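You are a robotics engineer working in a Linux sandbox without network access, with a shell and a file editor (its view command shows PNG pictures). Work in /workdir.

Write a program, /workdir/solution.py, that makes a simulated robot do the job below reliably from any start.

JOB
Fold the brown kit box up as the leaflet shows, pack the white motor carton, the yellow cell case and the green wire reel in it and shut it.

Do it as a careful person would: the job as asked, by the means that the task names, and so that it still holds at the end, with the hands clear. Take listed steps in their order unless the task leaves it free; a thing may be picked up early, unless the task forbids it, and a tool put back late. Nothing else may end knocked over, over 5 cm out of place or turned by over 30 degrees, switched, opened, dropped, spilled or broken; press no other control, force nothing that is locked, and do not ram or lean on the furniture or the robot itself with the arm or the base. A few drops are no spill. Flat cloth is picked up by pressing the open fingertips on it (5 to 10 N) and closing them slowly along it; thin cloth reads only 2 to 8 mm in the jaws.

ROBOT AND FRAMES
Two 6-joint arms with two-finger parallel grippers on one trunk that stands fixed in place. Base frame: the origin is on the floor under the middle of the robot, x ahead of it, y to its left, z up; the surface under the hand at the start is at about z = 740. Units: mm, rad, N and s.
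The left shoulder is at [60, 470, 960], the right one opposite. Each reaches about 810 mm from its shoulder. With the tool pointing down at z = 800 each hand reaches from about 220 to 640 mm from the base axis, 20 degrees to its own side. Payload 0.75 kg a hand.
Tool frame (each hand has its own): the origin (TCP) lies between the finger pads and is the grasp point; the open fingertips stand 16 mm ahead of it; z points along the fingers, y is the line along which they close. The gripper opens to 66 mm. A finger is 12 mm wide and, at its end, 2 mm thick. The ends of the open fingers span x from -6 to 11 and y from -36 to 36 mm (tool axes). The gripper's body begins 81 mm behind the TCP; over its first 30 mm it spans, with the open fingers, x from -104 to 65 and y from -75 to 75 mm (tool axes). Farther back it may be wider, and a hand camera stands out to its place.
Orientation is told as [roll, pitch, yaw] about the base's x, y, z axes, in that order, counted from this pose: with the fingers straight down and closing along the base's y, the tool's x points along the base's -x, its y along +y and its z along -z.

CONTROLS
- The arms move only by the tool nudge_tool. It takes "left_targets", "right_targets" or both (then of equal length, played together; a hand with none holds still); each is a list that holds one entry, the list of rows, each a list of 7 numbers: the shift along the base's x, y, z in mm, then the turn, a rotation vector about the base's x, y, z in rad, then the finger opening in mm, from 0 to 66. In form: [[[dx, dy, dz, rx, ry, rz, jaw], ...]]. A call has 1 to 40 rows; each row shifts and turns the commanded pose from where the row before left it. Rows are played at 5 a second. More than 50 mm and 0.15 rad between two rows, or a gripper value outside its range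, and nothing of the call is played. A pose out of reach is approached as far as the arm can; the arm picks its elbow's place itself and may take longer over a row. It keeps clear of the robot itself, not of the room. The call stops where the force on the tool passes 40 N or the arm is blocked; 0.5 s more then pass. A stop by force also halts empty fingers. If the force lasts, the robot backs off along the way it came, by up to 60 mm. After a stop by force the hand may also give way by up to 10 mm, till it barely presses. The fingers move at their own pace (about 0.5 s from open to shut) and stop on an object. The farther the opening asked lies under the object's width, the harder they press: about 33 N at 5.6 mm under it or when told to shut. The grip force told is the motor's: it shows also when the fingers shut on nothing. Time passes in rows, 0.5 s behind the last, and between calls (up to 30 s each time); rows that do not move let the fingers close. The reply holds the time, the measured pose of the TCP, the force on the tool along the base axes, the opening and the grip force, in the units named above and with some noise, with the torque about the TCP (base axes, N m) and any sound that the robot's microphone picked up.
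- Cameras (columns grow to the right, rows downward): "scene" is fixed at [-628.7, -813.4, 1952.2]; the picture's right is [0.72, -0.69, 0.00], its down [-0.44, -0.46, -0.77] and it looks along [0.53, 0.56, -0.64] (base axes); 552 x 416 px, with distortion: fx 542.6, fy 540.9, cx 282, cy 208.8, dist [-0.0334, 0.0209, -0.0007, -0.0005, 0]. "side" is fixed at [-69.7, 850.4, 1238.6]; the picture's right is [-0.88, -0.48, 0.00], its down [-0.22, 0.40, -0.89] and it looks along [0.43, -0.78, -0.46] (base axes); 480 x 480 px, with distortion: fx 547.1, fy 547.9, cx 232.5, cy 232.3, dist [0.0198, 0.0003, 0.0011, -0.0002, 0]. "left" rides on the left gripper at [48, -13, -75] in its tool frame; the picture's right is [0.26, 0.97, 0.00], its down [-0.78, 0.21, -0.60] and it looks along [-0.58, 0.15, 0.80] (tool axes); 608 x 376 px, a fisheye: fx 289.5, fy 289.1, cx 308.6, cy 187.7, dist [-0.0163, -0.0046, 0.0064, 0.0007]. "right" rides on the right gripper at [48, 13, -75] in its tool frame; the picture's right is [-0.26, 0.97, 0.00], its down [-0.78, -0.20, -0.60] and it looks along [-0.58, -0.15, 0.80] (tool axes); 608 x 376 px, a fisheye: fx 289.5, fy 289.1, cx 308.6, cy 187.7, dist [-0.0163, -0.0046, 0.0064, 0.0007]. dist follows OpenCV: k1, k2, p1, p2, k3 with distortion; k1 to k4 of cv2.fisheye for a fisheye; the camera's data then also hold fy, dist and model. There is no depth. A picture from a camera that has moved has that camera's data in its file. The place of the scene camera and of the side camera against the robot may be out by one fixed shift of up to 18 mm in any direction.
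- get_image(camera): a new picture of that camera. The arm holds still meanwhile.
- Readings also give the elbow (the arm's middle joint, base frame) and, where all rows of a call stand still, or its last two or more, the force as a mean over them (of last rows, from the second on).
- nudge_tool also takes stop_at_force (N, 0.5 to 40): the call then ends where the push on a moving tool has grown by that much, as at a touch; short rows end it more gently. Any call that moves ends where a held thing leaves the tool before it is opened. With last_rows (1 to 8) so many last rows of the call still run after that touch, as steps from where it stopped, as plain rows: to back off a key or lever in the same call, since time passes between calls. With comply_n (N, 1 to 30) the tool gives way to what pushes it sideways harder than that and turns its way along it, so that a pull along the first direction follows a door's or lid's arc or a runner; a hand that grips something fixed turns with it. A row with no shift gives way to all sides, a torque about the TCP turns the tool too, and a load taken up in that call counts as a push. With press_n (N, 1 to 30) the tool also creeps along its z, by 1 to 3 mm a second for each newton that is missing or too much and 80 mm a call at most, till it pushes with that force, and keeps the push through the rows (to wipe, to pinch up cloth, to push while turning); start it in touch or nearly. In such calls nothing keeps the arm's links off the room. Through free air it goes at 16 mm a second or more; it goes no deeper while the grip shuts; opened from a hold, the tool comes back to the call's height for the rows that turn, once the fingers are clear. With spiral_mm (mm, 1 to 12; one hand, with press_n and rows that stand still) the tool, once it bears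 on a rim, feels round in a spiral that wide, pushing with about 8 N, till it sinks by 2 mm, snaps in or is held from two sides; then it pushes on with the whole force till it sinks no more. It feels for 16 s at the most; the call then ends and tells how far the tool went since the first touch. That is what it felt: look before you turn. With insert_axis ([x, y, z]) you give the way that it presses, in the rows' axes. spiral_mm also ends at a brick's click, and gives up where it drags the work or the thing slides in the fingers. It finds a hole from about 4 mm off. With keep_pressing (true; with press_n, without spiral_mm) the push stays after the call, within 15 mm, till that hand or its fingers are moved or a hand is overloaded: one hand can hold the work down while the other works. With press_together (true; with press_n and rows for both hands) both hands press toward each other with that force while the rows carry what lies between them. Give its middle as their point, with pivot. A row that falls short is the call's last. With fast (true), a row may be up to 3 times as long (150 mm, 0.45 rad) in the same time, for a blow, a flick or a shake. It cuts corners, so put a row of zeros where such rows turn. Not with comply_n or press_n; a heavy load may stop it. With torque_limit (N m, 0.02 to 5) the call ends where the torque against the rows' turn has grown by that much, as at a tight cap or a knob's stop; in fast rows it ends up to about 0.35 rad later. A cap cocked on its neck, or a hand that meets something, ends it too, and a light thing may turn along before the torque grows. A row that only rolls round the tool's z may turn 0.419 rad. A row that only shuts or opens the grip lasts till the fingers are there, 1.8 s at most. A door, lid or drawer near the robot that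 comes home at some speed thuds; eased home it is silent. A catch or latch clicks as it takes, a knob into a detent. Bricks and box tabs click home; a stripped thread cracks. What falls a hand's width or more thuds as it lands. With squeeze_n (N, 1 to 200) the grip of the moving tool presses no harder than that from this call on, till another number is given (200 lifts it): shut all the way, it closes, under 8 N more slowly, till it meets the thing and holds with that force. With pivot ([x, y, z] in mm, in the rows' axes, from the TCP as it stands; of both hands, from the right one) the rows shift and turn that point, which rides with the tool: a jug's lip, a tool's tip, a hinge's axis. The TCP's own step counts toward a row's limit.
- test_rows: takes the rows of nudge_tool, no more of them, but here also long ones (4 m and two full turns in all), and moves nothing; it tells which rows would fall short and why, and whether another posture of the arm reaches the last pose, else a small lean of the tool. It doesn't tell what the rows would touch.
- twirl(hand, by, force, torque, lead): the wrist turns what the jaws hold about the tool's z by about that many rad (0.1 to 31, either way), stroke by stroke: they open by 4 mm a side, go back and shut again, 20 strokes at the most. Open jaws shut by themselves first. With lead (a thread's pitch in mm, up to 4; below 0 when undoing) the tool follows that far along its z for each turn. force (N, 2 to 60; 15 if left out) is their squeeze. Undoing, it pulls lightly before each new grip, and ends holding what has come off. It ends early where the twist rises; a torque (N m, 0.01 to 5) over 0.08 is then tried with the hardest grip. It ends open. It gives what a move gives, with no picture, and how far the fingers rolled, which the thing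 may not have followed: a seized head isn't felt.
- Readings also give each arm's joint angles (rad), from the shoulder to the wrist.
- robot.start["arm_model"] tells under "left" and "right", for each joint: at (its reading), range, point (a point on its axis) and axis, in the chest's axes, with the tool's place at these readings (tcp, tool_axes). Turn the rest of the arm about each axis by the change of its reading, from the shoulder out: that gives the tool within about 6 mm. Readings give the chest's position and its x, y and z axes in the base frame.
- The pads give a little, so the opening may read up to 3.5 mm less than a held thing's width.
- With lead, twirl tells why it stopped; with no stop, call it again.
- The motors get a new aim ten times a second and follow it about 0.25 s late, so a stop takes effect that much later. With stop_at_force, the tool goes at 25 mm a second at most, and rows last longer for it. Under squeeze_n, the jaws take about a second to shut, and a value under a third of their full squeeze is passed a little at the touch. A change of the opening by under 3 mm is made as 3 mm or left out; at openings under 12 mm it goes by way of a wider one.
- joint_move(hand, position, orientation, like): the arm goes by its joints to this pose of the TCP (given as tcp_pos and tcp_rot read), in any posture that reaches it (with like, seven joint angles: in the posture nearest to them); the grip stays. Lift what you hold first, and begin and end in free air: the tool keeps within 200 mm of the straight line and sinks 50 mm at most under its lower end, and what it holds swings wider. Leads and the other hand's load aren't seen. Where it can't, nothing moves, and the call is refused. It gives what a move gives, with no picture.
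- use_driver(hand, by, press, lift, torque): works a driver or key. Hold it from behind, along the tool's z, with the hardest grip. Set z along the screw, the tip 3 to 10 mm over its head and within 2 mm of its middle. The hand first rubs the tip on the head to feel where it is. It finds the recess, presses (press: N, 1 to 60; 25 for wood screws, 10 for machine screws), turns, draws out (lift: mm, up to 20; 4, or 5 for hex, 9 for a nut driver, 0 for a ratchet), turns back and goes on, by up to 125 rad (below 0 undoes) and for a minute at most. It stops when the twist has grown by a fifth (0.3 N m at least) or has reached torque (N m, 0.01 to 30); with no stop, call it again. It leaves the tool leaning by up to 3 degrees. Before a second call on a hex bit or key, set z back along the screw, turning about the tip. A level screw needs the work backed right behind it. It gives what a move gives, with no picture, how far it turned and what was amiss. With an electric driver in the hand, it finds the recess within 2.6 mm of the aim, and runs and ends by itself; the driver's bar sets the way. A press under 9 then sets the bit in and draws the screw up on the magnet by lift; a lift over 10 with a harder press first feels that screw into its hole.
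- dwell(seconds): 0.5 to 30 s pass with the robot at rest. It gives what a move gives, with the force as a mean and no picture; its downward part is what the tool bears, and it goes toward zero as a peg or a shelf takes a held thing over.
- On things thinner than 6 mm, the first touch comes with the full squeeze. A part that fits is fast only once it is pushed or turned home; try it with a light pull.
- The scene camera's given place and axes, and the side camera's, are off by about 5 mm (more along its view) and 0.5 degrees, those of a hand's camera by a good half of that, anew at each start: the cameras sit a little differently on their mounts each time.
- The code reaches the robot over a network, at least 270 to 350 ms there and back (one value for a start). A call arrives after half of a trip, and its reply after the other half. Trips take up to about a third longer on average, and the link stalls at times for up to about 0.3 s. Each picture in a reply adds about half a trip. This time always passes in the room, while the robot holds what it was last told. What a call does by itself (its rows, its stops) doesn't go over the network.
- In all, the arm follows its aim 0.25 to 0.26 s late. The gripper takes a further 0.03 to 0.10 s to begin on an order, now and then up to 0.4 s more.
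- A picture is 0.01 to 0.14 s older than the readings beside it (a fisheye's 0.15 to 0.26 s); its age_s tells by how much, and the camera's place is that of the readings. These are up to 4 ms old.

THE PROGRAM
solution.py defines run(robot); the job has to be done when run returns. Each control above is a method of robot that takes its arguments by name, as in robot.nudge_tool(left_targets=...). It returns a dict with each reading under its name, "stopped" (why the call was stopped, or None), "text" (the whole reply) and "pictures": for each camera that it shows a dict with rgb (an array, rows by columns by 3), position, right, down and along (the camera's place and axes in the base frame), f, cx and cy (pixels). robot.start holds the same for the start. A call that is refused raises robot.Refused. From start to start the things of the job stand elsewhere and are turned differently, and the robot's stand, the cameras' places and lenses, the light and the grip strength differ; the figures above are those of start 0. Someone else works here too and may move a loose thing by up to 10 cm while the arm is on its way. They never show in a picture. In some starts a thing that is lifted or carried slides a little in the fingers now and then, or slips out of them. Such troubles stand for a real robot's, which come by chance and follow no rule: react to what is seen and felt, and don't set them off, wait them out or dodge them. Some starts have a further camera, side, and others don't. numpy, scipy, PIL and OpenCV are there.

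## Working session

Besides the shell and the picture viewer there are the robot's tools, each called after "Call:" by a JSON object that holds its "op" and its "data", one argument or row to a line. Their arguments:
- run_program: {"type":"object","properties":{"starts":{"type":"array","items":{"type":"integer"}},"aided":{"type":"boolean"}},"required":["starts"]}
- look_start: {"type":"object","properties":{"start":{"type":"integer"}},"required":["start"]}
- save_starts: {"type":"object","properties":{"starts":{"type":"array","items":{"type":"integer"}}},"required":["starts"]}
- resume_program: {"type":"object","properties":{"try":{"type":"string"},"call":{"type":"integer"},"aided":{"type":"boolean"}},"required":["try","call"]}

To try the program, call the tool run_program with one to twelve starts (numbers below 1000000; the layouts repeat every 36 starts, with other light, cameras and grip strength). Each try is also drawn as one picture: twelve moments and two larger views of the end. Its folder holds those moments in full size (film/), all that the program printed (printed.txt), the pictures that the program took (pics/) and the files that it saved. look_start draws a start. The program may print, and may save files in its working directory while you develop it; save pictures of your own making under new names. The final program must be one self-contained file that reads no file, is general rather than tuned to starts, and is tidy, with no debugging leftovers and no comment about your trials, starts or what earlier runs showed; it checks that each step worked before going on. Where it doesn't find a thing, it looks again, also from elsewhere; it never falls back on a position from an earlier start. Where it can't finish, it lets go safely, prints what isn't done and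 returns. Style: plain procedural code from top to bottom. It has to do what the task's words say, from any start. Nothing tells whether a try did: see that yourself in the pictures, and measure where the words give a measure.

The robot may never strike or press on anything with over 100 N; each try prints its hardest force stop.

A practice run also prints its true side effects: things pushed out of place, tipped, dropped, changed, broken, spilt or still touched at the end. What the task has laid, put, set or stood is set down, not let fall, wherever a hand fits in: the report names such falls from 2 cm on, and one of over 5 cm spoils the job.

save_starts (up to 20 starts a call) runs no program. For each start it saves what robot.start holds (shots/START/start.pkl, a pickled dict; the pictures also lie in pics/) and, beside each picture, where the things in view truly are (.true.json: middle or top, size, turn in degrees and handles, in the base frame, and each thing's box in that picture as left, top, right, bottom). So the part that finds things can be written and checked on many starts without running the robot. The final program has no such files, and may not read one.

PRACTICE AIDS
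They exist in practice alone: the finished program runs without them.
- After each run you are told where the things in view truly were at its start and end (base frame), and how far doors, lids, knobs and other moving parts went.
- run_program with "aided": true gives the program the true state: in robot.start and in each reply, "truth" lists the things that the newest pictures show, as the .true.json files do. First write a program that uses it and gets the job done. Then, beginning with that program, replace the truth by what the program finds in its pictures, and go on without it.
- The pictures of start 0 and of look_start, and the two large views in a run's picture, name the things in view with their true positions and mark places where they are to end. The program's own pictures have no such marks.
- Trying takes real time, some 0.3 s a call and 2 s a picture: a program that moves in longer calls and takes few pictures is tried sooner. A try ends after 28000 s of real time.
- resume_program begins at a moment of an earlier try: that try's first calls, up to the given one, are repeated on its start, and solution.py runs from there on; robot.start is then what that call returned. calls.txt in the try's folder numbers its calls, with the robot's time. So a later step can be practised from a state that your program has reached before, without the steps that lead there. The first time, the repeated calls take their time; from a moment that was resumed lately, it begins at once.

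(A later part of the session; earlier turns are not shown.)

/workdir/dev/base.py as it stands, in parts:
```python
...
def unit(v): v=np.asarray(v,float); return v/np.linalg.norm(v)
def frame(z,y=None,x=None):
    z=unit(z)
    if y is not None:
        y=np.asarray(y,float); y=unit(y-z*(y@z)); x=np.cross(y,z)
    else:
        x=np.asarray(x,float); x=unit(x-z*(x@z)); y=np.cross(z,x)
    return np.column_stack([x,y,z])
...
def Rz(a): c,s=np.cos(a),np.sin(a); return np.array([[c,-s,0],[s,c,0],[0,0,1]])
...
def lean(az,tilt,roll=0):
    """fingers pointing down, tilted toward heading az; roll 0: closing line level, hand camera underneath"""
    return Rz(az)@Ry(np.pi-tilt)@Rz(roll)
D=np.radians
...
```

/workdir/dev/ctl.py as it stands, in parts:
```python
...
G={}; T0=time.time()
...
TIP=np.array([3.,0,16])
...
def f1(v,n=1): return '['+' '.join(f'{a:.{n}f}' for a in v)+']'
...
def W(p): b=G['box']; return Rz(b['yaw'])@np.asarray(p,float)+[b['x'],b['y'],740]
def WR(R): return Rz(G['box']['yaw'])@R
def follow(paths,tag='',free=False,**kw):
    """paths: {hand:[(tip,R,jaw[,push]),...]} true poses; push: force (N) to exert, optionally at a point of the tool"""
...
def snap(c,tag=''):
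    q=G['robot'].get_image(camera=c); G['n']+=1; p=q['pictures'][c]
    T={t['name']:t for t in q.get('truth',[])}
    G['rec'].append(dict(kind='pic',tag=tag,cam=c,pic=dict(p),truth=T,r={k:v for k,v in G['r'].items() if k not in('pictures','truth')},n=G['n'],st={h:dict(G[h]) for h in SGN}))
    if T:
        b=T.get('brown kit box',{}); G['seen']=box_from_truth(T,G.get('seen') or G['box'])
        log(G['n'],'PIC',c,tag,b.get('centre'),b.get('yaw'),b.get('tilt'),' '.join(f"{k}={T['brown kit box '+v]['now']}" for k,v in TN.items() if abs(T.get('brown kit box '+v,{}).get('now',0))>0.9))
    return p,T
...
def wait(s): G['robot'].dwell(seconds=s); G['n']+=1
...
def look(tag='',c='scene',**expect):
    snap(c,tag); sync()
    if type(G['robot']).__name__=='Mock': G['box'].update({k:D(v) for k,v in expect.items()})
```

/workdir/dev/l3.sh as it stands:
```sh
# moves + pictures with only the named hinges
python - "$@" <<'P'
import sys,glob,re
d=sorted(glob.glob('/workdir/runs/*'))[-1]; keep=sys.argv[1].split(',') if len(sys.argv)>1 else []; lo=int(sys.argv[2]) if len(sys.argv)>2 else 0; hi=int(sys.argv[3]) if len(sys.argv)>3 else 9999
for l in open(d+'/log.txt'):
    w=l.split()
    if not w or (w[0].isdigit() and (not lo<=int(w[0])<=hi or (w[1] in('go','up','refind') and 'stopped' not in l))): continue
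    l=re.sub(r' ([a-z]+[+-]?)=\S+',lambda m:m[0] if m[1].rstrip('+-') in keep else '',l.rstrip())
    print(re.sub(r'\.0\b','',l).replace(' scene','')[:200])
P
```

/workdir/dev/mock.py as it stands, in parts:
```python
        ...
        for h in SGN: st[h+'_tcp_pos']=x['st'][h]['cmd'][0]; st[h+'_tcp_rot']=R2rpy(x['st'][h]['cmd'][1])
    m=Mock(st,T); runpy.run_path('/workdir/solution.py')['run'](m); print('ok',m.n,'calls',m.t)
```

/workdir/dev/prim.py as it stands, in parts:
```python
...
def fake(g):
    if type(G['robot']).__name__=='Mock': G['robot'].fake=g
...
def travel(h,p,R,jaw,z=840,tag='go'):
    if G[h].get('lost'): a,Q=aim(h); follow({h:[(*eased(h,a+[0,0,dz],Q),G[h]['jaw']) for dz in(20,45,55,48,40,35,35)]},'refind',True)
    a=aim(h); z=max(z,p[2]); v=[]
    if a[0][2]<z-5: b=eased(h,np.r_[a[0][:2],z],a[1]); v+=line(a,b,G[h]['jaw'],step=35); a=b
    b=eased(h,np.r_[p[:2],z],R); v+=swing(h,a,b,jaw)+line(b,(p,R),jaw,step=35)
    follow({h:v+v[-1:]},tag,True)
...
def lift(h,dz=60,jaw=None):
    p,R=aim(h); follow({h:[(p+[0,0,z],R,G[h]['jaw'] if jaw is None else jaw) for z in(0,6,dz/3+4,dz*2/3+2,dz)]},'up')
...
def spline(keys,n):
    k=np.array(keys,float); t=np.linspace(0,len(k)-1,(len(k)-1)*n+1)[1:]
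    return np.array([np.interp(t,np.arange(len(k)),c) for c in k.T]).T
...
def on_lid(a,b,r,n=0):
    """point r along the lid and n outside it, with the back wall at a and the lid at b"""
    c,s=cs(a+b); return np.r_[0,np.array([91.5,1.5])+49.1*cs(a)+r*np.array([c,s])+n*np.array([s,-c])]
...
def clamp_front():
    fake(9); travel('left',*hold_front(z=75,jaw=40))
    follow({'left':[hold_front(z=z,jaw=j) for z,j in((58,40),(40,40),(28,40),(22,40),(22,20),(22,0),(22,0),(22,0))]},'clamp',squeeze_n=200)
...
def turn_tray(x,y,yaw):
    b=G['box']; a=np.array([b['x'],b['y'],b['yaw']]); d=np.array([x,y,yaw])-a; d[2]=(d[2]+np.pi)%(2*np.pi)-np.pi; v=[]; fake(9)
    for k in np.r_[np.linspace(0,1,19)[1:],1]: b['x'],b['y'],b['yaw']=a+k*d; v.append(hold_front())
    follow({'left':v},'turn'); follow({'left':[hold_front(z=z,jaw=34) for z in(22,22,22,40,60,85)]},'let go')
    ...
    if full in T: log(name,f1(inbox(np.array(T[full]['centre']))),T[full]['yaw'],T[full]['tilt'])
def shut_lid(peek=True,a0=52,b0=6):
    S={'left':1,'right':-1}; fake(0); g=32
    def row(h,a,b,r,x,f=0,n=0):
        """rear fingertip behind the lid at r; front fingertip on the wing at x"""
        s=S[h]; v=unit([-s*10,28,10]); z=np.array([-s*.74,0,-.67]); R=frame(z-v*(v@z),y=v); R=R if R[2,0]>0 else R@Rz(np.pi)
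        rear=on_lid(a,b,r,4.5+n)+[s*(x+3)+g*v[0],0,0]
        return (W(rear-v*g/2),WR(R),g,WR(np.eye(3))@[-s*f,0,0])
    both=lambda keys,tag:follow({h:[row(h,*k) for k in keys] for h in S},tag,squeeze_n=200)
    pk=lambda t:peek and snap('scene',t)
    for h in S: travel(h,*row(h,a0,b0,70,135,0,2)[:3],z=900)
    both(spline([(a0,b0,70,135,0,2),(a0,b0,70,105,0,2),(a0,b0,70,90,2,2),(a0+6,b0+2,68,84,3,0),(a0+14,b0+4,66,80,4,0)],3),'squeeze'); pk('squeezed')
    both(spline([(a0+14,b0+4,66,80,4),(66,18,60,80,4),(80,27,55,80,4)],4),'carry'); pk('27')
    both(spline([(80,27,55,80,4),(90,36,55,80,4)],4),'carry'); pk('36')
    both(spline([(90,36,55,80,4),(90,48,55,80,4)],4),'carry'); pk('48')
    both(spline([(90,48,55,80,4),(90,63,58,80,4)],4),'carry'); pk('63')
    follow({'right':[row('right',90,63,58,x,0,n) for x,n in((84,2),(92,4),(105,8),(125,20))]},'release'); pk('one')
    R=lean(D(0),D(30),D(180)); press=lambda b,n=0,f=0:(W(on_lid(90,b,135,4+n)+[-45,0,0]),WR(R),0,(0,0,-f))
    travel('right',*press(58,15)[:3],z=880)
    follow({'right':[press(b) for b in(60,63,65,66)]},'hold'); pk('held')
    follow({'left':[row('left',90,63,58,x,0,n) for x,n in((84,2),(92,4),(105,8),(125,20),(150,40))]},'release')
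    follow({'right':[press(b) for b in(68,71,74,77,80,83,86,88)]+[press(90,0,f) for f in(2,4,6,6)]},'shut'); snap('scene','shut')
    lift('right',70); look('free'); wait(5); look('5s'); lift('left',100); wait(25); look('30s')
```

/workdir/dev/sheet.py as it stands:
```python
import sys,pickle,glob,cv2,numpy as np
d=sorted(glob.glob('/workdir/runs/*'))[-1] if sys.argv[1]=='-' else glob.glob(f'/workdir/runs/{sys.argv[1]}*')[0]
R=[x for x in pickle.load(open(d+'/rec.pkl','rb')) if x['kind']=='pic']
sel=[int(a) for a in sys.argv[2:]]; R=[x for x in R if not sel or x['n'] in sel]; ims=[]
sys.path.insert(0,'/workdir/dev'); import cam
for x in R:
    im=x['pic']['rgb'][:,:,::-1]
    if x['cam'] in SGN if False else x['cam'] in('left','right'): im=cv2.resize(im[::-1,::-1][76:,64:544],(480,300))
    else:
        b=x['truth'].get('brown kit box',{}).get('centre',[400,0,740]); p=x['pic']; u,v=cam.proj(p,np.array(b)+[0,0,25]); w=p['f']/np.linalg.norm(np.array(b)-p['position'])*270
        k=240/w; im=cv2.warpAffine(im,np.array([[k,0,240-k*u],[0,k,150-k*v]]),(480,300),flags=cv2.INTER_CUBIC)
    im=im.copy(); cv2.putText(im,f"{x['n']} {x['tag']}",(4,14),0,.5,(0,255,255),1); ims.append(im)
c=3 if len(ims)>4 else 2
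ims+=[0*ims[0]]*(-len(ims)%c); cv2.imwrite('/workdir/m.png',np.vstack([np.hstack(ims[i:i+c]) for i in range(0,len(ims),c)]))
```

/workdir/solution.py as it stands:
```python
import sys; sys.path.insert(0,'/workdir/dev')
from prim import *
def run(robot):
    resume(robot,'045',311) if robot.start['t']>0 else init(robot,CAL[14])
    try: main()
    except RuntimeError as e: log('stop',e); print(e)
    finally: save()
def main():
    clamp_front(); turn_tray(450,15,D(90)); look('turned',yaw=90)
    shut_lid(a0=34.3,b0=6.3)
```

Call:
{"op": "resume_program", "data": {
  "try": "045_start14",
  "call": 311,
  "aided": true
}}

```text
start 14: the program ran to its end; ended at 945 s after 33 calls; force stops 0; side effects: none; picture: runs/048_start14/film.png
truly, at the start (base frame, mm): brown kit box middle [398.0, -18.0, 741.0], turned 173.0 degrees; white motor carton middle [512.0, 276.0, 755.0], turned -154.0 degrees; brown kit box inside top [398.0, -20.0, 743.0], turned 173.0 degrees; yellow cell case middle [334.0, -409.0, 751.0], turned -22.0 degrees; green wire reel middle [361.0, 366.0, 754.0], turned 20.0 degrees; brown kit box back wall middle [385.0, -133.0, 741.0], turned to -0.0 degrees (shut 90.0, open 0.0); brown kit box right back ear middle [274.0, -120.0, 741.0], turned to 0.0 degrees (shut 90.0, open 0.0); brown kit box right front ear middle [301.0, 111.0, 741.0], turned to -0.0 degrees (shut 90.0, open 0.0); brown kit box inner wall middle [418.0, 153.0, 741.0], turned to 0.0 degrees (shut 90.0, open 0.0); brown kit box wall top middle [415.0, 125.0, 741.0], turned to -0.0 degrees (shut 90.0, open 0.0); brown kit box front wall middle [411.0, 98.0, 741.0], turned to -0.0 degrees (shut 90.0, open 0.0); brown kit box lid middle [372.0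, -244.0, 741.0], turned to 0.0 degrees (shut 90.0, open 0.0); brown kit box right lid wing middle [271.0, -235.0, 741.0], turned to 0.0 degrees (shut 90.0, open 0.0); brown kit box right side middle [288.0, -5.0, 741.0], turned to 0.0 degrees (shut 90.0, open 0.0); brown kit box left back ear middle [495.0, -146.0, 741.0], turned to 0.0 degrees (shut 90.0, open 0.0); brown kit box left lid wing middle [472.0, -259.0, 741.0], turned to 0.0 degrees (shut 90.0, open 0.0)
truly, at the end (base frame, mm): brown kit box middle [575.0, 56.0, 741.0], turned 82.0 degrees; white motor carton middle [604.0, 81.0, 758.0], turned 170.0 degrees; brown kit box inside top [573.0, 56.0, 743.0], turned 82.0 degrees; yellow cell case middle [595.0, 21.0, 754.0], turned -9.0 degrees; green wire reel middle [534.0, 64.0, 757.0], turned -49.0 degrees; brown kit box lid flap middle [348.0, 89.0, 912.0], turned to 98.8 degrees (shut 90.0, open 0.0); brown kit box right lid wing middle [412.0, 173.0, 850.0], turned to 55.9 degrees (shut 90.0, open 0.0); brown kit box left lid wing middle [387.0, -7.0, 851.0], turned to 67.6 degrees (shut 90.0, open 0.0); brown kit box left back ear middle [478.0, 10.0, 766.0], turned to 89.1 degrees (shut 90.0, open 0.0); brown kit box left side middle [562.0, -30.0, 766.0], turned to 90.7 degrees (shut 90.0, open 0.0); brown kit box lid middle [389.0, 83.0, 836.0], turned to 9.5 degrees (shut 90.0, open 0.0); brown kit box back wall middle [465.0, 72.0, 757.0], turned to 38.5 degrees (shut 90.0, open 0.0); brown kit box left front ear middle [654.0, -14.0, 766.0], turned to 89.6 degrees (shut 90.0, open 0.0); brown kit box right back ear middle [495.0, 126.0, 765.0], turned to 87.8 degrees (shut 90.0, open 0.0); brown kit box wall top middle [662.0, 43.0, 791.0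], turned to 84.9 degrees (shut 90.0, open 0.0); brown kit box inner wall middle [658.0, 43.0, 767.0], turned to 94.2 degrees (shut 90.0, open 0.0)
truly, parts that move: brown kit box back wall turns from 90 (shut) to 0 (open) degrees: -0 at the start, -0 to 90.5 on the way, 38.5 at the end; brown kit box right back ear turns from 90 (shut) to 0 (open) degrees: 0 at the start, 0 to 90 on the way, 87.8 at the end; brown kit box right front ear turns from 90 (shut) to 0 (open) degrees: -0 at the start, -0 to -0 on the way, -0 at the end; brown kit box inner wall turns from 90 (shut) to 0 (open) degrees: 0 at the start, 0 to 94.2 on the way, 94.2 at the end; brown kit box wall top turns from 90 (shut) to 0 (open) degrees: -0 at the start, -0 to 87.1 on the way, 84.9 at the end; brown kit box front wall turns from 90 (shut) to 0 (open) degrees: -0 at the start, -0 to 89.6 on the way, 89.4 at the end; brown kit box lid turns from 90 (shut) to 0 (open) degrees: 0 at the start, 0 to 21.2 on the way, 9.5 at the end; brown kit box right lid wing turns from 90 (shut) to 0 (open) degrees: 0 at the start, 0 to 55.9 on the way, 55.9 at the end
```

```bash
cd /workdir; sh dev/l3.sh back,lid,wing,flap; python dev/sheet.py -
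```

```text
313 clamp l [52.7 -87 16.6] d[2.7 1 -5.4] r[0.4 -0.7 -0.1] F[8 5 4] g8.7
314 turn l [50.9 -87.5 20.2] d[0.9 0.5 -1.8] r[0.2 -0.1 0.2] F[9 14 1] g8.7
315 let go l [50.8 -88.5 85.5] d[0.8 -0.5 0.5] r[0.1 0.2 0.2] F[-1 -3 -4] g33.8
316 PIC turned [451, 12, 741] 91 0 wing+=52.2 back=32 lid=5.8
320 squeeze l [69.3 149.9 94.4] d[-8.6 1.8 7.4] r[0.5 2.2 -0.9] F[3 2 -6] g31.2 | r [-76.3 148.3 88.5] d[1.6 0.1 1.4] r[0.2 0.1 -0.5] F[-1 1 -6] g31.5
321 PIC squeezed [452, 9, 742] 92 0 wing+=55.2 wing-=49.3 back=64 lid=8 flap=98.9
322 carry l [70.9 78.1 100.6] d[-7 4.2 2] r[1.1 1.3 -1.2] F[7 8 3] g30.8 | r [-78 76.2 94.5] d[-0.1 2.2 -4.2] r[1.1 0.6 -0.4] F[-6 5 2] g31.5
323 PIC 27 [519, 10, 744] 92 2 wing+=55.5 wing-=52.7 back=68.1 lid=3.9 flap=98.9
324 carry l [70.6 50.9 95.7] d[-7.3 2.4 3] r[0.7 1.3 -0.8] F[9 8 4] g30.8 | r [-79.2 49.9 89.9] d[-1.3 1.3 -2.7] r[1.1 0.7 -1] F[-8 7 1] g31.5
325 PIC 36 [544, 8, 742] 92 0 wing+=55.8 wing-=52.7 back=70.2 lid=3.4 flap=98.9
326 carry l [69.3 42.6 89.8] d[-8.6 3.2 4.1] r[0.7 1.6 -1.3] F[5 8 4] g30.8 | r [-75.2 42.3 86.4] d[2.7 2.9 0.8] r[0.3 -0.2 -0] F[-4 5 3] g31.5
327 PIC 48 [551, 10, 741] 90 0 wing+=55.9 wing-=53.8 back=69 lid=9.8 flap=98.9
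328 carry l [68.6 31.7 81] d[-9.3 4.1 5.1] r[0.7 1.6 -1.3] F[4 7 3] g30.8 | r [-73.2 29.7 77.6] d[4.7 2.1 1.7] r[0.1 -0.2 -0] F[-6 8 5] g31.5
329 PIC 63 [552, 11, 741] 90 0 wing+=55.9 wing-=53.8 back=75.8 lid=10.5 flap=98.9
330 release r [-123.4 36.1 93.4] d[-0.5 -0.6 -0.3] r[-0.1 0.3 -0.4] F[5 -6 -5] g31.5
331 PIC one [552, 11, 741] 90 0 wing+=55.9 wing-=53.8 back=75.4 lid=10.4 flap=98.9
333 hold r [-45.4 -32.2 110] d[-0.4 -2 0.8] r[-0.3 0.4 -0.3] F[-9 12 3] g0
334 PIC held [565, 44, 741] 80 0 wing+=55.9 wing-=61.6 back=90.5 lid=20.9 flap=98.8
335 release l [143.7 47.1 116.6] d[-4.2 1.4 5.1] r[0.2 1.3 -0.8] F[-4 -6 -5] g30.8
336 shut r [-50.1 -44.7 41.4] d[-5.1 -1.2 -13.2] r[0.3 1.5 0.1] F[-1 2 2] g0
337 PIC shut [575, 56, 741] 81 0 wing+=55.9 wing-=67.7 back=50.7 lid=10.6 flap=98.8
339 PIC free [575, 56, 741] 81 0 wing+=55.9 wing-=67.7 back=50.7 lid=10.7 flap=98.8
341 PIC 5s [575, 56, 741] 81 0 wing+=55.9 wing-=67.7 back=50.7 lid=10.7 flap=98.8
344 PIC 30s [575, 56, 741] 82 0 wing+=55.9 wing-=67.6 back=38.5 lid=9.5 flap=98.8
wall 49
```

View /workdir/m.png

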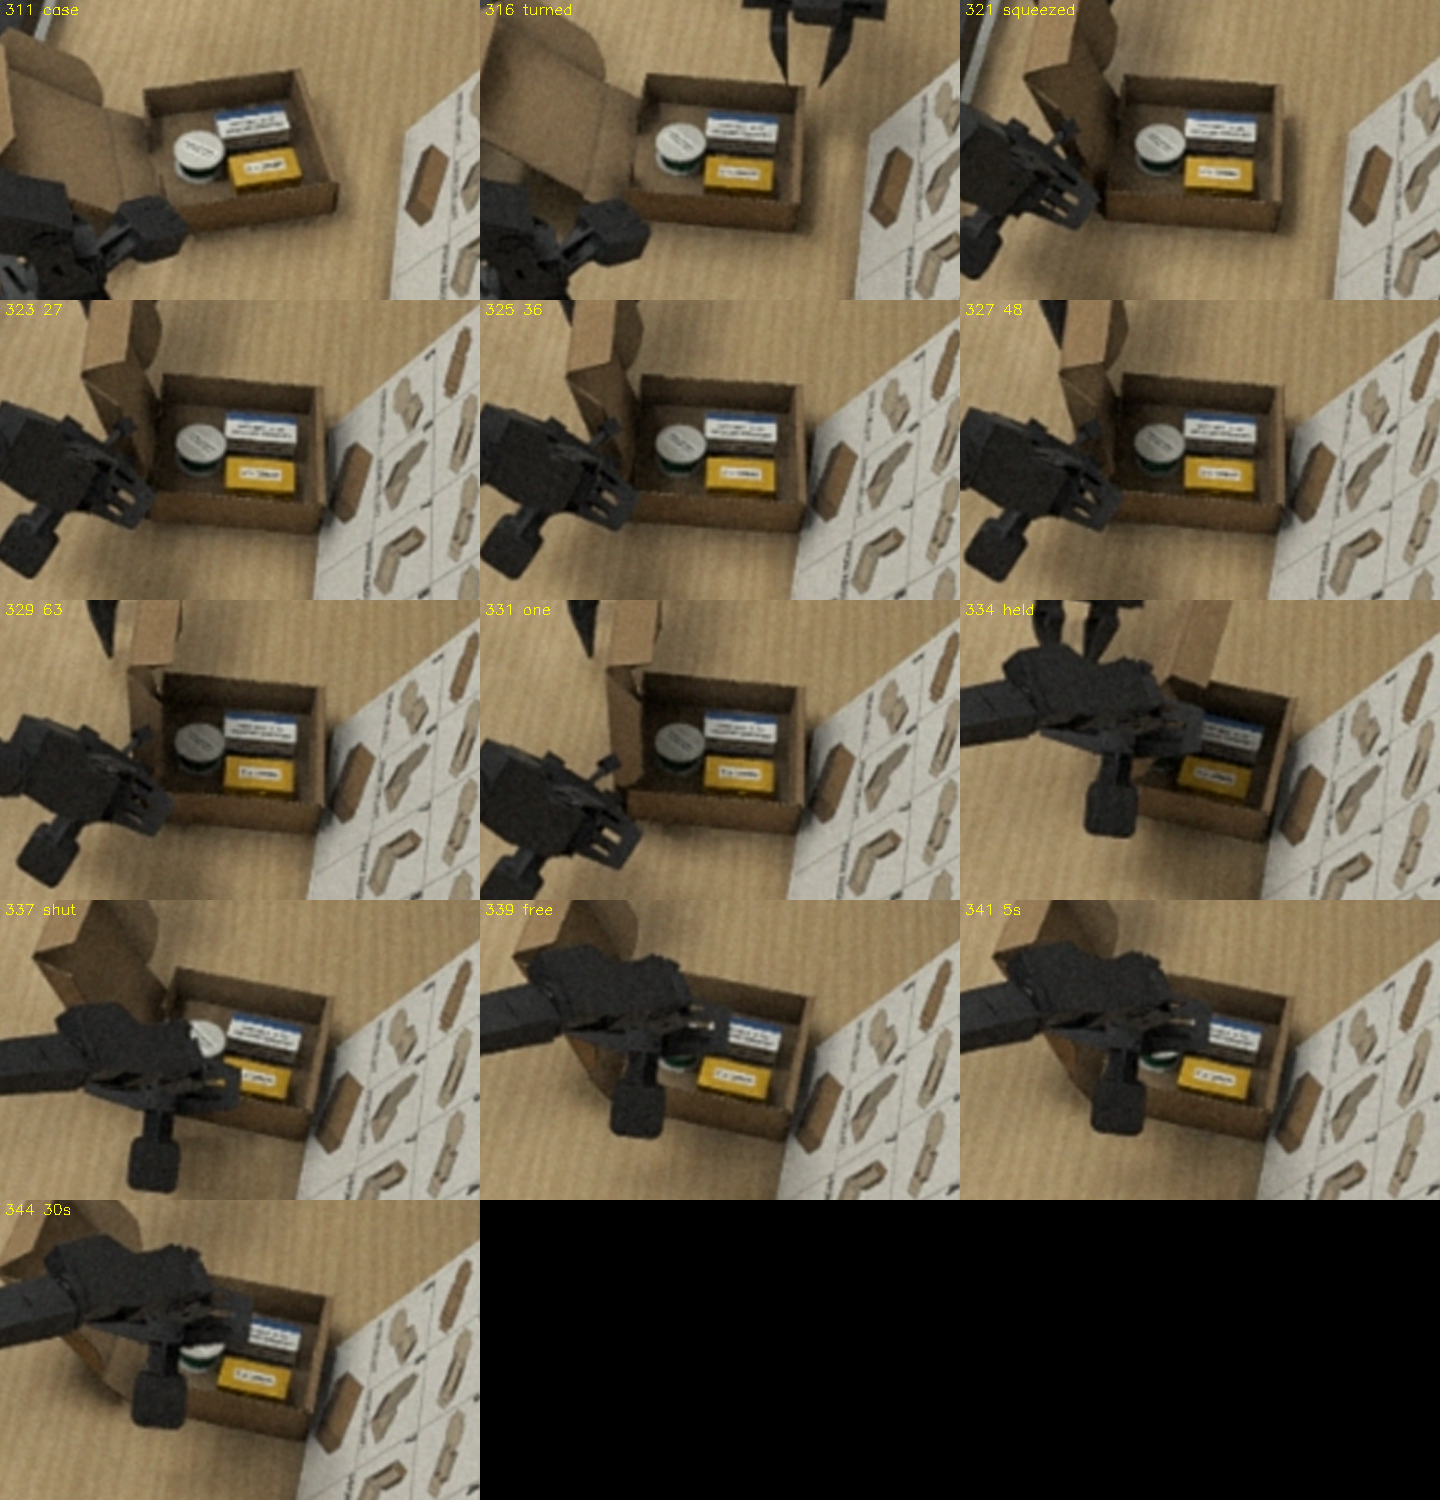

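```bash
cd /workdir; python - <<'P'
s=open('dev/prim.py').read()
s=s[:s.index('def shut_lid')]+'''def shut_lid(peek=True,a0=52,b0=6):
    S={'left':1,'right':-1}; fake(0)
    def row(h,a,b,x,f=0,dy=0,d=21,r=120):
        s=S[h]; return (W(on_lid(a,b,r,-d)+[s*(x+2),dy,0]),WR(lean(D(90+90*s),D(38),D(-90*s))),0,WR(np.eye(3))@[-s*f,0,0])
    both=lambda keys,tag:follow({h:[row(h,*k) for k in keys] for h in S},tag,squeeze_n=200)
    pk=lambda t:peek and snap('scene',t)
    for h in S: travel(h,*row(h,a0,b0,135,0,0,14)[:3],z=930)
    both(spline([(a0,b0,135,0,0,14),(a0,b0,106,0,0,14),(a0,b0,92,2,0,17),(a0,b0,79,5,0,20),(a0,b0,79,5,0,20)],3),'squeeze'); pk('squeezed')
    carry=lambda keys:both([(a,b,79,5,dy) for a,b,dy in spline(keys,5)],'carry')
    carry([(a0,b0,0),(a0+10,b0+5,0)]); pk('a')
    carry([(a0+10,b0+5,0),(58,22,0)]); pk('b')
    carry([(58,22,0),(72,33,0),(85,42,-3)]); pk('c')
    carry([(85,42,-3),(90,56,-10)]); pk('d')
    carry([(90,56,-10),(90,70,-16)]); pk('e')
    both([(90,70,x,0,-16) for x in(82,86,92,105,120)],'release'); look('tucked'); lift('left',80); look('tucked')
    R=lean(D(0),D(30),D(90)); press=lambda b,n=0,f=0:(W(on_lid(90,b,135,4+n)+[-20,0,0]),WR(R),0,(0,0,-f))
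    travel('right',*press(60,15)[:3],z=880)
    follow({'right':[press(b) for b in(62,65,68,71,74,77,80,83,86,88)]+[press(90,0,f) for f in(2,4,6,6)]},'shut'); snap('scene','shut')
    lift('right',70); look('free'); wait(5); look('5s'); wait(25); look('30s')
'''
open('dev/prim.py','w').write(s)
s=open('solution.py').read()
s=s.replace("'045',311","'048',316").replace("    clamp_front(); turn_tray(450,15,D(90)); look('turned',yaw=90)\n","").replace("a0=34.3,b0=6.3","a0=32,b0=5.8")
open('solution.py','w').write(s)
P
python dev/mock.py 14 048 316; cat runs/048_start14/calls.txt | tail -36 | head -8 | cut -c1-150
```

```text
ok 27 calls 23.200000000000003
309 844.1 s nudge_tool
310 850.8 s nudge_tool
311 851.1 s get_image
312 854.5 s nudge_tool
313 857.5 s nudge_tool
314 862.2 s nudge_tool
315 864.4 s nudge_tool
316 864.7 s get_image
```

Call:
{"op": "resume_program", "data": {
  "try": "048_start14",
  "call": 316,
  "aided": true
}}

```text
start 14: the program ran to its end; ended at 937 s after 27 calls; force stops 0; side effects: none; picture: runs/049_start14/film.png
truly, at the start (base frame, mm): brown kit box middle [398.0, -18.0, 741.0], turned 173.0 degrees; white motor carton middle [512.0, 276.0, 755.0], turned -154.0 degrees; brown kit box inside top [398.0, -20.0, 743.0], turned 173.0 degrees; yellow cell case middle [334.0, -409.0, 751.0], turned -22.0 degrees; green wire reel middle [361.0, 366.0, 754.0], turned 20.0 degrees; brown kit box back wall middle [385.0, -133.0, 741.0], turned to -0.0 degrees (shut 90.0, open 0.0); brown kit box right back ear middle [274.0, -120.0, 741.0], turned to 0.0 degrees (shut 90.0, open 0.0); brown kit box right front ear middle [301.0, 111.0, 741.0], turned to -0.0 degrees (shut 90.0, open 0.0); brown kit box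 inner wall middle [418.0, 153.0, 741.0], turned to 0.0 degrees (shut 90.0, open 0.0); brown kit box wall top middle [415.0, 125.0, 741.0], turned to -0.0 degrees (shut 90.0, open 0.0); brown kit box front wall middle [411.0, 98.0, 741.0], turned to -0.0 degrees (shut 90.0, open 0.0); brown kit box lid middle [372.0, -244.0, 741.0], turned to 0.0 degrees (shut 90.0, open 0.0); brown kit box right lid wing middle [271.0, -235.0, 741.0], turned to 0.0 degrees (shut 90.0, open 0.0); brown kit box right side middle [288.0, -5.0, 741.0], turned to 0.0 degrees (shut 90.0, open 0.0); brown kit box left back ear middle [495.0, -146.0, 741.0], turned to 0.0 degrees (shut 90.0, open 0.0); brown kit box left lid wing middle [472.0, -259.0, 741.0], turned to 0.0 degrees (shut 90.0, open 0.0)
truly, at the end (base frame, mm): brown kit box middle [451.0, 12.0, 741.0], turned 90.0 degrees; white motor carton middle [476.0, 44.0, 758.0], turned -179.0 degrees; brown kit box inside top [449.0, 12.0, 743.0], turned 90.0 degrees; yellow cell case middle [478.0, -17.0, 754.0], turned 1.0 degrees; green wire reel middle [410.0, 15.0, 757.0], turned -40.0 degrees; brown kit box wall top middle [539.0, 13.0, 791.0], turned to 85.0 degrees (shut 90.0, open 0.0); brown kit box inner wall middle [535.0, 13.0, 767.0], turned to 94.1 degrees (shut 90.0, open 0.0); brown kit box front wall middle [542.0, 13.0, 766.0], turned to 89.4 degrees (shut 90.0, open 0.0); brown kit box left side middle [451.0, -74.0, 766.0], turned to 90.7 degrees (shut 90.0, open 0.0); brown kit box right side middle [450.0, 98.0, 766.0], turned to 91.0 degrees (shut 90.0, open 0.0); brown kit box left back ear middle [362.0, -47.0, 766.0], turned to 89.0 degrees (shut 90.0, open 0.0); brown kit box right back ear middle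 [361.0, 70.0, 765.0], turned to 87.5 degrees (shut 90.0, open 0.0); brown kit box back wall middle [339.0, 11.0, 756.0], turned to 35.5 degrees (shut 90.0, open 0.0); box leaflet middle [707.0, -140.0, 873.0], turned -93.0 degrees; brown kit box left lid wing middle [265.0, -79.0, 844.0], turned to 67.7 degrees (shut 90.0, open 0.0); brown kit box right lid wing middle [264.0, 99.0, 844.0], turned to 71.5 degrees (shut 90.0, open 0.0)
truly, parts that move: brown kit box back wall turns from 90 (shut) to 0 (open) degrees: -0 at the start, -0 to 40.5 on the way, 35.5 at the end; brown kit box right back ear turns from 90 (shut) to 0 (open) degrees: 0 at the start, 0 to 87.6 on the way, 87.5 at the end; brown kit box right front ear turns from 90 (shut) to 0 (open) degrees: -0 at the start, -0 to -0 on the way, -0 at the end; brown kit box inner wall turns from 90 (shut) to 0 (open) degrees: 0 at the start, 0 to 94.1 on the way, 94.1 at the end; brown kit box wall top turns from 90 (shut) to 0 (open) degrees: -0 at the start, -0 to 87.1 on the way, 85 at the end; brown kit box front wall turns from 90 (shut) to 0 (open) degrees: -0 at the start, -0 to 89.6 on the way, 89.4 at the end; brown kit box lid turns from 90 (shut) to 0 (open) degrees: 0 at the start, 0 to 6.9 on the way, 6.9 at the end; brown kit box right lid wing turns from 90 (shut) to 0 (open) degrees: 0 at the start, 0 to 102.2 on the way, 71.5 at the end
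```

```bash
cd /workdir; sh dev/l3.sh back,lid,wing,flap; python dev/sheet.py -
```

```text
319 squeeze l [74.4 217.8 116.5] d[-6.6 2.1 -0.3] r[0.5 0 -0.3] F[9 3 1] g0 | r [-81.2 213.9 114.5] d[-0.2 -1.8 -2.3] r[0.2 0.3 -0.5] F[-9 3 2] g0
320 PIC squeezed [451, 11, 741] 91 0 wing+=102.2 wing-=94.7 back=30.8 lid=5.5 flap=98.9
321 carry l [74.7 186.2 147.9] d[-6.3 2.4 5.2] r[0.5 0.7 -0.5] F[5 4 -1] g0 | r [-78.3 183.1 145] d[2.7 -0.7 2.4] r[0 -0.7 -0.4] F[-6 4 0] g0
322 PIC a [451, 12, 741] 90 0 wing+=101.6 wing-=97.2 back=40.5 lid=6.2 flap=98.9
323 carry l [72.6 122.3 165.6] d[-8.4 4.6 0.7] r[1.1 0.4 -0.3] F[5 6 -0] g0 | r [-78.1 119.6 165.7] d[2.9 1.9 0.7] r[0.4 -0.5 -0.3] F[-5 7 0] g0
324 PIC b [451, 12, 741] 90 0 wing+=71.5 wing-=67.7 back=35.5 lid=6.9 flap=98.9
325 carry l [72.3 9.8 136.5] d[-8.7 6 2.9] r[0.5 0.8 -0.8] F[5 8 1] g0 | r [-74.4 8 136.3] d[6.6 4.2 2.7] r[0.4 -1 -0.2] F[-4 9 0] g0
326 PIC c [451, 12, 741] 90 0 wing+=71.5 wing-=67.7 back=35.5 lid=6.9 flap=98.9
327 carry l [70.6 -22.7 104.8] d[-10.4 7 4.5] r[0.6 0.8 -0.8] F[6 8 2] g0 | r [-72.5 -25.2 104.6] d[8.5 4.5 4.3] r[0.2 -1 0.2] F[-4 7 2] g0
328 PIC d [451, 12, 741] 90 0 wing+=71.5 wing-=67.7 back=35.5 lid=6.9
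329 carry l [70.1 -39.4 78.9] d[-10.9 5.1 7] r[0.5 1 -0.6] F[5 8 3] g0 | r [-72.5 -40.7 75.5] d[8.5 3.8 3.6] r[-0 -1 0.1] F[-5 9 3] g0
330 PIC e [451, 12, 741] 90 0 wing+=71.5 wing-=67.7 back=35.5 lid=6.9
331 release l [119.9 -42.9 73.6] d[-2.1 1.5 1.7] r[0.3 0.3 -0.4] F[-4 -9 -5] g0 | r [-124.3 -46.4 71.5] d[-2.3 -2 -0.4] r[-0.4 -0.1 -0.1] F[6 -10 -5] g0
332 PIC tucked [451, 12, 741] 90 0 wing+=71.5 wing-=67.7 back=35.5 lid=6.9
334 PIC tucked [451, 12, 741] 90 0 wing+=71.5 wing-=67.7 back=35.5 lid=6.9
336 shut r [-24.9 -44.1 41.8] d[-4.9 -0.6 -12.8] r[0.4 1.2 0.4] F[-5 6 2] g0
337 PIC shut [451, 12, 741] 90 0 wing-=67.7 back=35.5 lid=6.9
339 PIC free [451, 12, 741] 90 0 wing+=71.5 wing-=67.7 back=35.5
341 PIC 5s [451, 12, 741] 90 0 wing+=71.5 wing-=67.7 back=35.5
343 PIC 30s [451, 12, 741] 90 0 wing+=71.5 wing-=67.7 back=35.5
wall 33
```

```bash
cd /workdir; python - <<'P'
s=open('dev/prim.py').read()
s=s[:s.index('def shut_lid')]+'''def shut_lid(peek=True,a0=52,b0=6):
    S={'left':1,'right':-1}; fake(0)
    def row(h,a,b,x,f=0,n=0,dy=0,r=115,fz=0):
        """rear fingertip behind the lid at r; front fingertip on the wing at x"""
        s=S[h]; v=np.array([-s*34,23.4,13.5]); R=frame([-s*.6,-.5,-.63],y=v); R=R if R[2,0]<0 else R@Rz(np.pi)
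        return (W(on_lid(a,b,r,4+n)+[s*(x+1)+v[0],dy,0]-v/2),WR(R),np.linalg.norm(v),WR(np.eye(3))@[-s*f,0,-fz])
    both=lambda keys,tag:follow({h:[row(h,*k) for k in keys] for h in S},tag,squeeze_n=200)
    pk=lambda t:peek and snap('scene',t)
    for h in S: travel(h,*row(h,a0,b0,145,0,10,0,135)[:3],z=930)
    both(spline([(a0,b0,145,0,10,0,135),(a0,b0,104,0,10,0,135),(a0+10,b0+4,104,0,0,0,130),(58,18,104,0,0,0,120),(74,28,104,0,0,0,115)],4),'raise'); pk('raised')
    both(spline([(74,28,104,0),(75,28,92,2),(77,30,80.5,4)],4),'squeeze'); pk('squeezed')
    carry=lambda keys:both([(a,b,80.5,4,0,dy) for a,b,dy in spline(keys,5)],'carry')
    carry([(77,30,0),(86,40,-2)]); pk('a')
    carry([(86,40,-2),(90,55,-6)]); pk('b')
    carry([(90,55,-6),(90,72,-8)]); pk('c')
    both([(90,72,x,0,0,-8) for x in(83,88,94,100,104)],'release'); pk('tucked')
    both([(90,b,104,0,0,-8) for b in(74,76,78,80,82,84,86,88,90)]+[(90,90,104,0,0,-8,115,f) for f in(2,4,4)],'shut'); pk('shut')
    both([(90,90,104,0,n,-8) for n in(0,3,8,15,30)],'free'); look('free'); wait(5); look('5s'); wait(25); look('30s')
'''
open('dev/prim.py','w').write(s)
P
python dev/mock.py 14 048 316
```

```text
go: left joint limit [ 1.34 -0.01  2.62 -2.23  0.47  3.01] at [213.51 138.78 864.97]
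ok 0 calls 0
```

```bash
cd /workdir/dev; cat > e2.py <<'P'
from prim import *
import coll
for xc,yc,yaw in((450,12,90),(420,12,90),(450,-60,90),(450,80,90)):
  G['box']=dict(x=xc,y=yc,yaw=D(yaw)); print(xc,yc,yaw)
  for ax in([.6,.5,.63],[.45,.25,.8],[.3,0,.95]):
    for h,s in(('left',1),('right',-1)):
        o=[]
        for a,b,x,r in((32,6,145,135),(32,6,104,135),(74,28,104,115),(90,55,80,115),(90,90,104,115)):
            v=np.array([-s*34,23.4,13.5]); z=-np.array(ax)*[s,1,1]; z=z-v*(v@z)/(v@v); R=frame(z,y=v); R=R if R[2,0]<0 else R@Rz(np.pi)
            p=W(on_lid(a,b,r,4)+[s*(x+1)+v[0],0,0]-v/2); R=WR(R); q=ik(h,p-R@TIP,R); o.append(f1(q[3:]) if q is not None else '--')
        print('  ',f1(-unit(z),2),h[0],*o)
P
python e2.py
```

```text
450 12 90
   [0.59 0.50 0.63] l [-2.4 0.5 -3.1] [-2.3 0.5 3.1] [3.0 0.1 -2.6] [2.3 0.1 -2.0] [2.5 0.3 -2.3]
   [-0.59 0.50 0.63] r [-2.4 0.5 -3.1] [-2.2 0.5 3.0] [-2.9 0.1 -3.0] [2.3 0.1 -2.0] [2.6 0.3 -2.3]
   [0.50 0.25 0.83] l [-0.0 0.1 0.6] [-0.3 0.1 1.0] [0.4 0.5 -0.1] [0.5 0.5 -0.2] [0.7 0.4 -0.5]
   [-0.50 0.25 0.83] r [-0.2 0.1 0.9] [-0.4 0.1 1.0] [0.4 0.5 0.0] [0.4 0.5 -0.1] [0.6 0.4 -0.4]
   [0.35 -0.03 0.94] l [0.4 0.6 0.1] [0.4 0.6 0.2] [0.3 1.0 -0.0] [0.3 1.1 -0.1] [0.4 1.0 -0.2]
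   [-0.35 -0.03 0.94] r [0.4 0.6 0.1] [0.3 0.6 0.2] [0.3 1.0 0.0] [0.3 1.1 -0.0] [0.4 1.0 -0.1]
420 12 90
   [0.59 0.50 0.63] l [-2.3 0.6 -3.1] [-2.1 0.6 3.0] [-2.8 0.1 -3.0] [2.7 0.2 -2.4] [2.7 0.3 -2.4]
   [-0.59 0.50 0.63] r [-2.2 0.6 3.1] [-2.1 0.5 3.0] [-2.5 0.1 3.0] [2.9 0.1 -2.5] [2.8 0.3 -2.5]
   [0.50 0.25 0.83] l [-0.8 0.1 1.5] [-0.7 0.1 1.5] [0.4 0.4 0.0] [0.5 0.5 -0.2] [0.8 0.4 -0.5]
   [-0.50 0.25 0.83] r [-0.8 0.1 1.5] [-0.7 0.2 1.4] [0.3 0.4 0.1] [0.4 0.5 -0.1] [0.7 0.4 -0.4]
   [0.35 -0.03 0.94] l [0.4 0.5 0.2] [0.4 0.5 0.3] [0.3 0.9 0.0] [0.4 1.0 -0.0] [0.4 0.9 -0.2]
   [-0.35 -0.03 0.94] r [0.4 0.5 0.2] [0.3 0.6 0.3] [0.3 0.9 0.1] [0.3 1.0 0.0] [0.4 0.9 -0.1]
450 -60 90
   [0.59 0.50 0.63] l [-2.2 0.5 3.0] [-2.0 0.5 2.9] [-1.8 0.1 2.3] [1.1 0.0 -0.7] [2.7 0.2 -2.3]
   [-0.59 0.50 0.63] r [-2.6 0.6 -3.0] [-2.5 0.5 -3.1] [2.5 0.2 -2.2] [2.3 0.2 -2.0] [2.4 0.4 -2.3]
   [0.50 0.25 0.83] l [-0.4 0.2 1.0] [-0.4 0.2 1.1] [0.2 0.5 0.2] [0.3 0.6 0.1] [0.5 0.5 -0.2]
   [-0.50 0.25 0.83] r [1.0 0.1 -0.5] [0.1 0.1 0.5] [0.5 0.5 -0.3] [0.6 0.5 -0.4] [0.8 0.4 -0.7]
   [0.35 -0.03 0.94] l [0.3 0.6 0.3] [0.3 0.7 0.4] [0.3 1.0 0.1] [0.3 1.2 0.1] [0.3 1.1 0.0]
   [-0.35 -0.03 0.94] r [0.5 0.6 -0.1] [0.4 0.6 0.1] [0.4 0.9 -0.1] [0.4 1.0 -0.2] [0.4 0.9 -0.3]
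450 80 90
   [0.59 0.50 0.63] l [-2.7 0.6 -2.9] [-2.5 0.6 -3.0] [2.4 0.2 -2.1] [2.2 0.3 -2.0] [2.4 0.4 -2.3]
   [-0.59 0.50 0.63] r [-2.1 0.5 2.9] [-2.0 0.4 2.8] [-1.5 0.1 2.0] [-0.2 0.0 0.6] [2.7 0.1 -2.3]
   [0.50 0.25 0.83] l [1.2 0.1 -0.7] [0.5 0.1 0.0] [0.6 0.5 -0.4] [0.6 0.5 -0.5] [0.9 0.4 -0.8]
   [-0.50 0.25 0.83] r [-0.4 0.2 1.1] [-0.4 0.3 1.1] [0.2 0.5 0.3] [0.3 0.6 0.1] [0.4 0.5 -0.1]
   [0.35 -0.03 0.94] l [0.5 0.6 -0.1] [0.5 0.6 -0.0] [0.4 0.9 -0.2] [0.4 1.0 -0.2] [0.4 0.9 -0.3]
   [-0.35 -0.03 0.94] r [0.3 0.6 0.3] [0.3 0.7 0.4] [0.3 1.1 0.2] [0.3 1.3 0.2] [0.3 1.1 0.1]
```

```bash
cd /workdir; python - <<'P'
s=open('dev/prim.py').read()
s=s.replace("s=S[h]; v=np.array([-s*34,23.4,13.5]); R=frame([-s*.6,-.5,-.63],y=v); R=R if R[2,0]<0 else R@Rz(np.pi)",
"s=S[h]; k=np.clip((a+b-50)/50,0,1); v=np.array([-s*34,12+11.4*k,28-14.5*k]); R=frame([-s*(.62-.12*k),.05-.3*k,-.78-.05*k],y=-s*v)")
open('dev/prim.py','w').write(s)
P
python dev/mock.py 14 048 316; python - <<'P'
import sys; sys.path.insert(0,'dev')
from base import *
for s in(1,-1): print(frame([-s*.5,-.25,-.83],y=-s*np.array([-s*34,23.4,13.5]))[:,0])
P
```

```text
ok 22 calls 19.0
[ 0.37  0.8  -0.46]
[-0.37  0.8  -0.46]
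```

```bash
cd /workdir; sed -i 's/\[s\*(x+1)+v\[0\],dy,0\]/[s*(x+2)+v[0],dy,0]/' dev/prim.py
```

```text
(no output)
```

Call:
{"op": "resume_program", "data": {
  "try": "048_start14",
  "call": 316,
  "aided": true
}}

```text
start 14: the program ran to its end; ended at 880 s after 5 calls; force stops 1, the hardest at 40 N; side effects: kit box right dust is still touched; kit box left dust is still touched; picture: runs/050_start14/film.png
truly, at the start (base frame, mm): brown kit box middle [398.0, -18.0, 741.0], turned 173.0 degrees; white motor carton middle [512.0, 276.0, 755.0], turned -154.0 degrees; brown kit box inside top [398.0, -20.0, 743.0], turned 173.0 degrees; yellow cell case middle [334.0, -409.0, 751.0], turned -22.0 degrees; green wire reel middle [361.0, 366.0, 754.0], turned 20.0 degrees; brown kit box back wall middle [385.0, -133.0, 741.0], turned to -0.0 degrees (shut 90.0, open 0.0); brown kit box right back ear middle [274.0, -120.0, 741.0], turned to 0.0 degrees (shut 90.0, open 0.0); brown kit box right front ear middle [301.0, 111.0, 741.0], turned to -0.0 degrees (shut 90.0, open 0.0); brown kit box inner wall middle [418.0, 153.0, 741.0], turned to 0.0 degrees (shut 90.0, open 0.0); brown kit box wall top middle [415.0, 125.0, 741.0], turned to -0.0 degrees (shut 90.0, open 0.0); brown kit box front wall middle [411.0, 98.0, 741.0], turned to -0.0 degrees (shut 90.0, open 0.0); brown kit box lid middle [372.0, -244.0, 741.0], turned to 0.0 degrees (shut 90.0, open 0.0); brown kit box right lid wing middle [271.0, -235.0, 741.0], turned to 0.0 degrees (shut 90.0, open 0.0); brown kit box right side middle [288.0, -5.0, 741.0], turned to 0.0 degrees (shut 90.0, open 0.0); brown kit box left back ear middle [495.0, -146.0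, 741.0], turned to 0.0 degrees (shut 90.0, open 0.0); brown kit box left lid wing middle [472.0, -259.0, 741.0], turned to 0.0 degrees (shut 90.0, open 0.0)
truly, at the end (base frame, mm): brown kit box middle [577.0, 12.0, 741.0], turned 90.0 degrees; white motor carton middle [601.0, 43.0, 758.0], turned -180.0 degrees; brown kit box inside top [575.0, 12.0, 743.0], turned 90.0 degrees; yellow cell case middle [602.0, -17.0, 754.0], turned 0.0 degrees; green wire reel middle [536.0, 15.0, 757.0], turned -40.0 degrees; brown kit box left lid wing middle [427.0, -69.0, 867.0], turned to 94.7 degrees (shut 90.0, open 0.0); brown kit box right lid wing middle [427.0, 92.0, 867.0], turned to 94.6 degrees (shut 90.0, open 0.0); brown kit box lid flap middle [389.0, 12.0, 937.0], turned to 98.9 degrees (shut 90.0, open 0.0); brown kit box lid middle [411.0, 12.0, 855.0], turned to 12.0 degrees (shut 90.0, open 0.0); brown kit box left back ear middle [488.0, -47.0, 766.0], turned to 88.9 degrees (shut 90.0, open 0.0); brown kit box right back ear middle [487.0, 70.0, 765.0], turned to 87.9 degrees (shut 90.0, open 0.0); brown kit box back wall middle [469.0, 12.0, 760.0], turned to 49.4 degrees (shut 90.0, open 0.0); brown kit box left side middle [576.0, -75.0, 766.0], turned to 90.7 degrees (shut 90.0, open 0.0); brown kit box right side middle [577.0, 98.0, 766.0], turned to 91.0 degrees (shut 90.0, open 0.0); brown kit box wall top middle [665.0, 12.0, 791.0], turned to 85.0 degrees (shut 90.0, open 0.0); brown kit box inner wall middle [661.0, 12.0, 767.0], turned to 94.1 degrees (shut 90.0, open 0.0)
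truly, parts that move: brown kit box back wall turns from 90 (shut) to 0 (open) degrees: -0 at the start, -0 to 59.5 on the way, 49.4 at the end; brown kit box right back ear turns from 90 (shut) to 0 (open) degrees: 0 at the start, 0 to 88.3 on the way, 87.9 at the end; brown kit box right front ear turns from 90 (shut) to 0 (open) degrees: -0 at the start, -0 to -0 on the way, -0 at the end; brown kit box inner wall turns from 90 (shut) to 0 (open) degrees: 0 at the start, 0 to 94.1 on the way, 94.1 at the end; brown kit box wall top turns from 90 (shut) to 0 (open) degrees: -0 at the start, -0 to 85 on the way, 85 at the end; brown kit box front wall turns from 90 (shut) to 0 (open) degrees: -0 at the start, -0 to 89.4 on the way, 89.4 at the end; brown kit box lid turns from 90 (shut) to 0 (open) degrees: 0 at the start, 0 to 12.8 on the way, 12 at the end; brown kit box right lid wing turns from 90 (shut) to 0 (open) degrees: 0 at the start, 0 to 98.5 on the way, 94.6 at the end
stopped in row 6 (left hand): the force on the tool passed i
```

```bash
cd /workdir; sh dev/l3.sh back,lid,wing,flap; python dev/sheet.py -
```

```text
319 raise l [100.8 65.8 148.7] d[11.8 -7.5 -6.5] r[0.6 -1.7 1] F[22 8 2] g41 | r [-102.9 64 144.4] d[-13.9 -9.3 -10.9] r[0.5 1.5 -0.9] F[-21 7 1] g40.7
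320 PIC raised [557, 11, 741] 90 0 wing+=93.6 wing-=93 back=59.5 lid=1.7 flap=98.9
321 squeeze l [101.9 52.6 144.4] d[36.4 -8.4 -9.4] r[0.4 -3.3 1.8] F[2 -4 5] g43.3 | r [-104.8 50.3 139.9] d[-39.3 -10.7 -13.9] r[0.1 3.3 -1.3] F[-3 -3 1] g42.9 stopped in row 6 (left hand): the force
stop stopped in row 6 (left hand): the force on the tool passed i
wall 10
```

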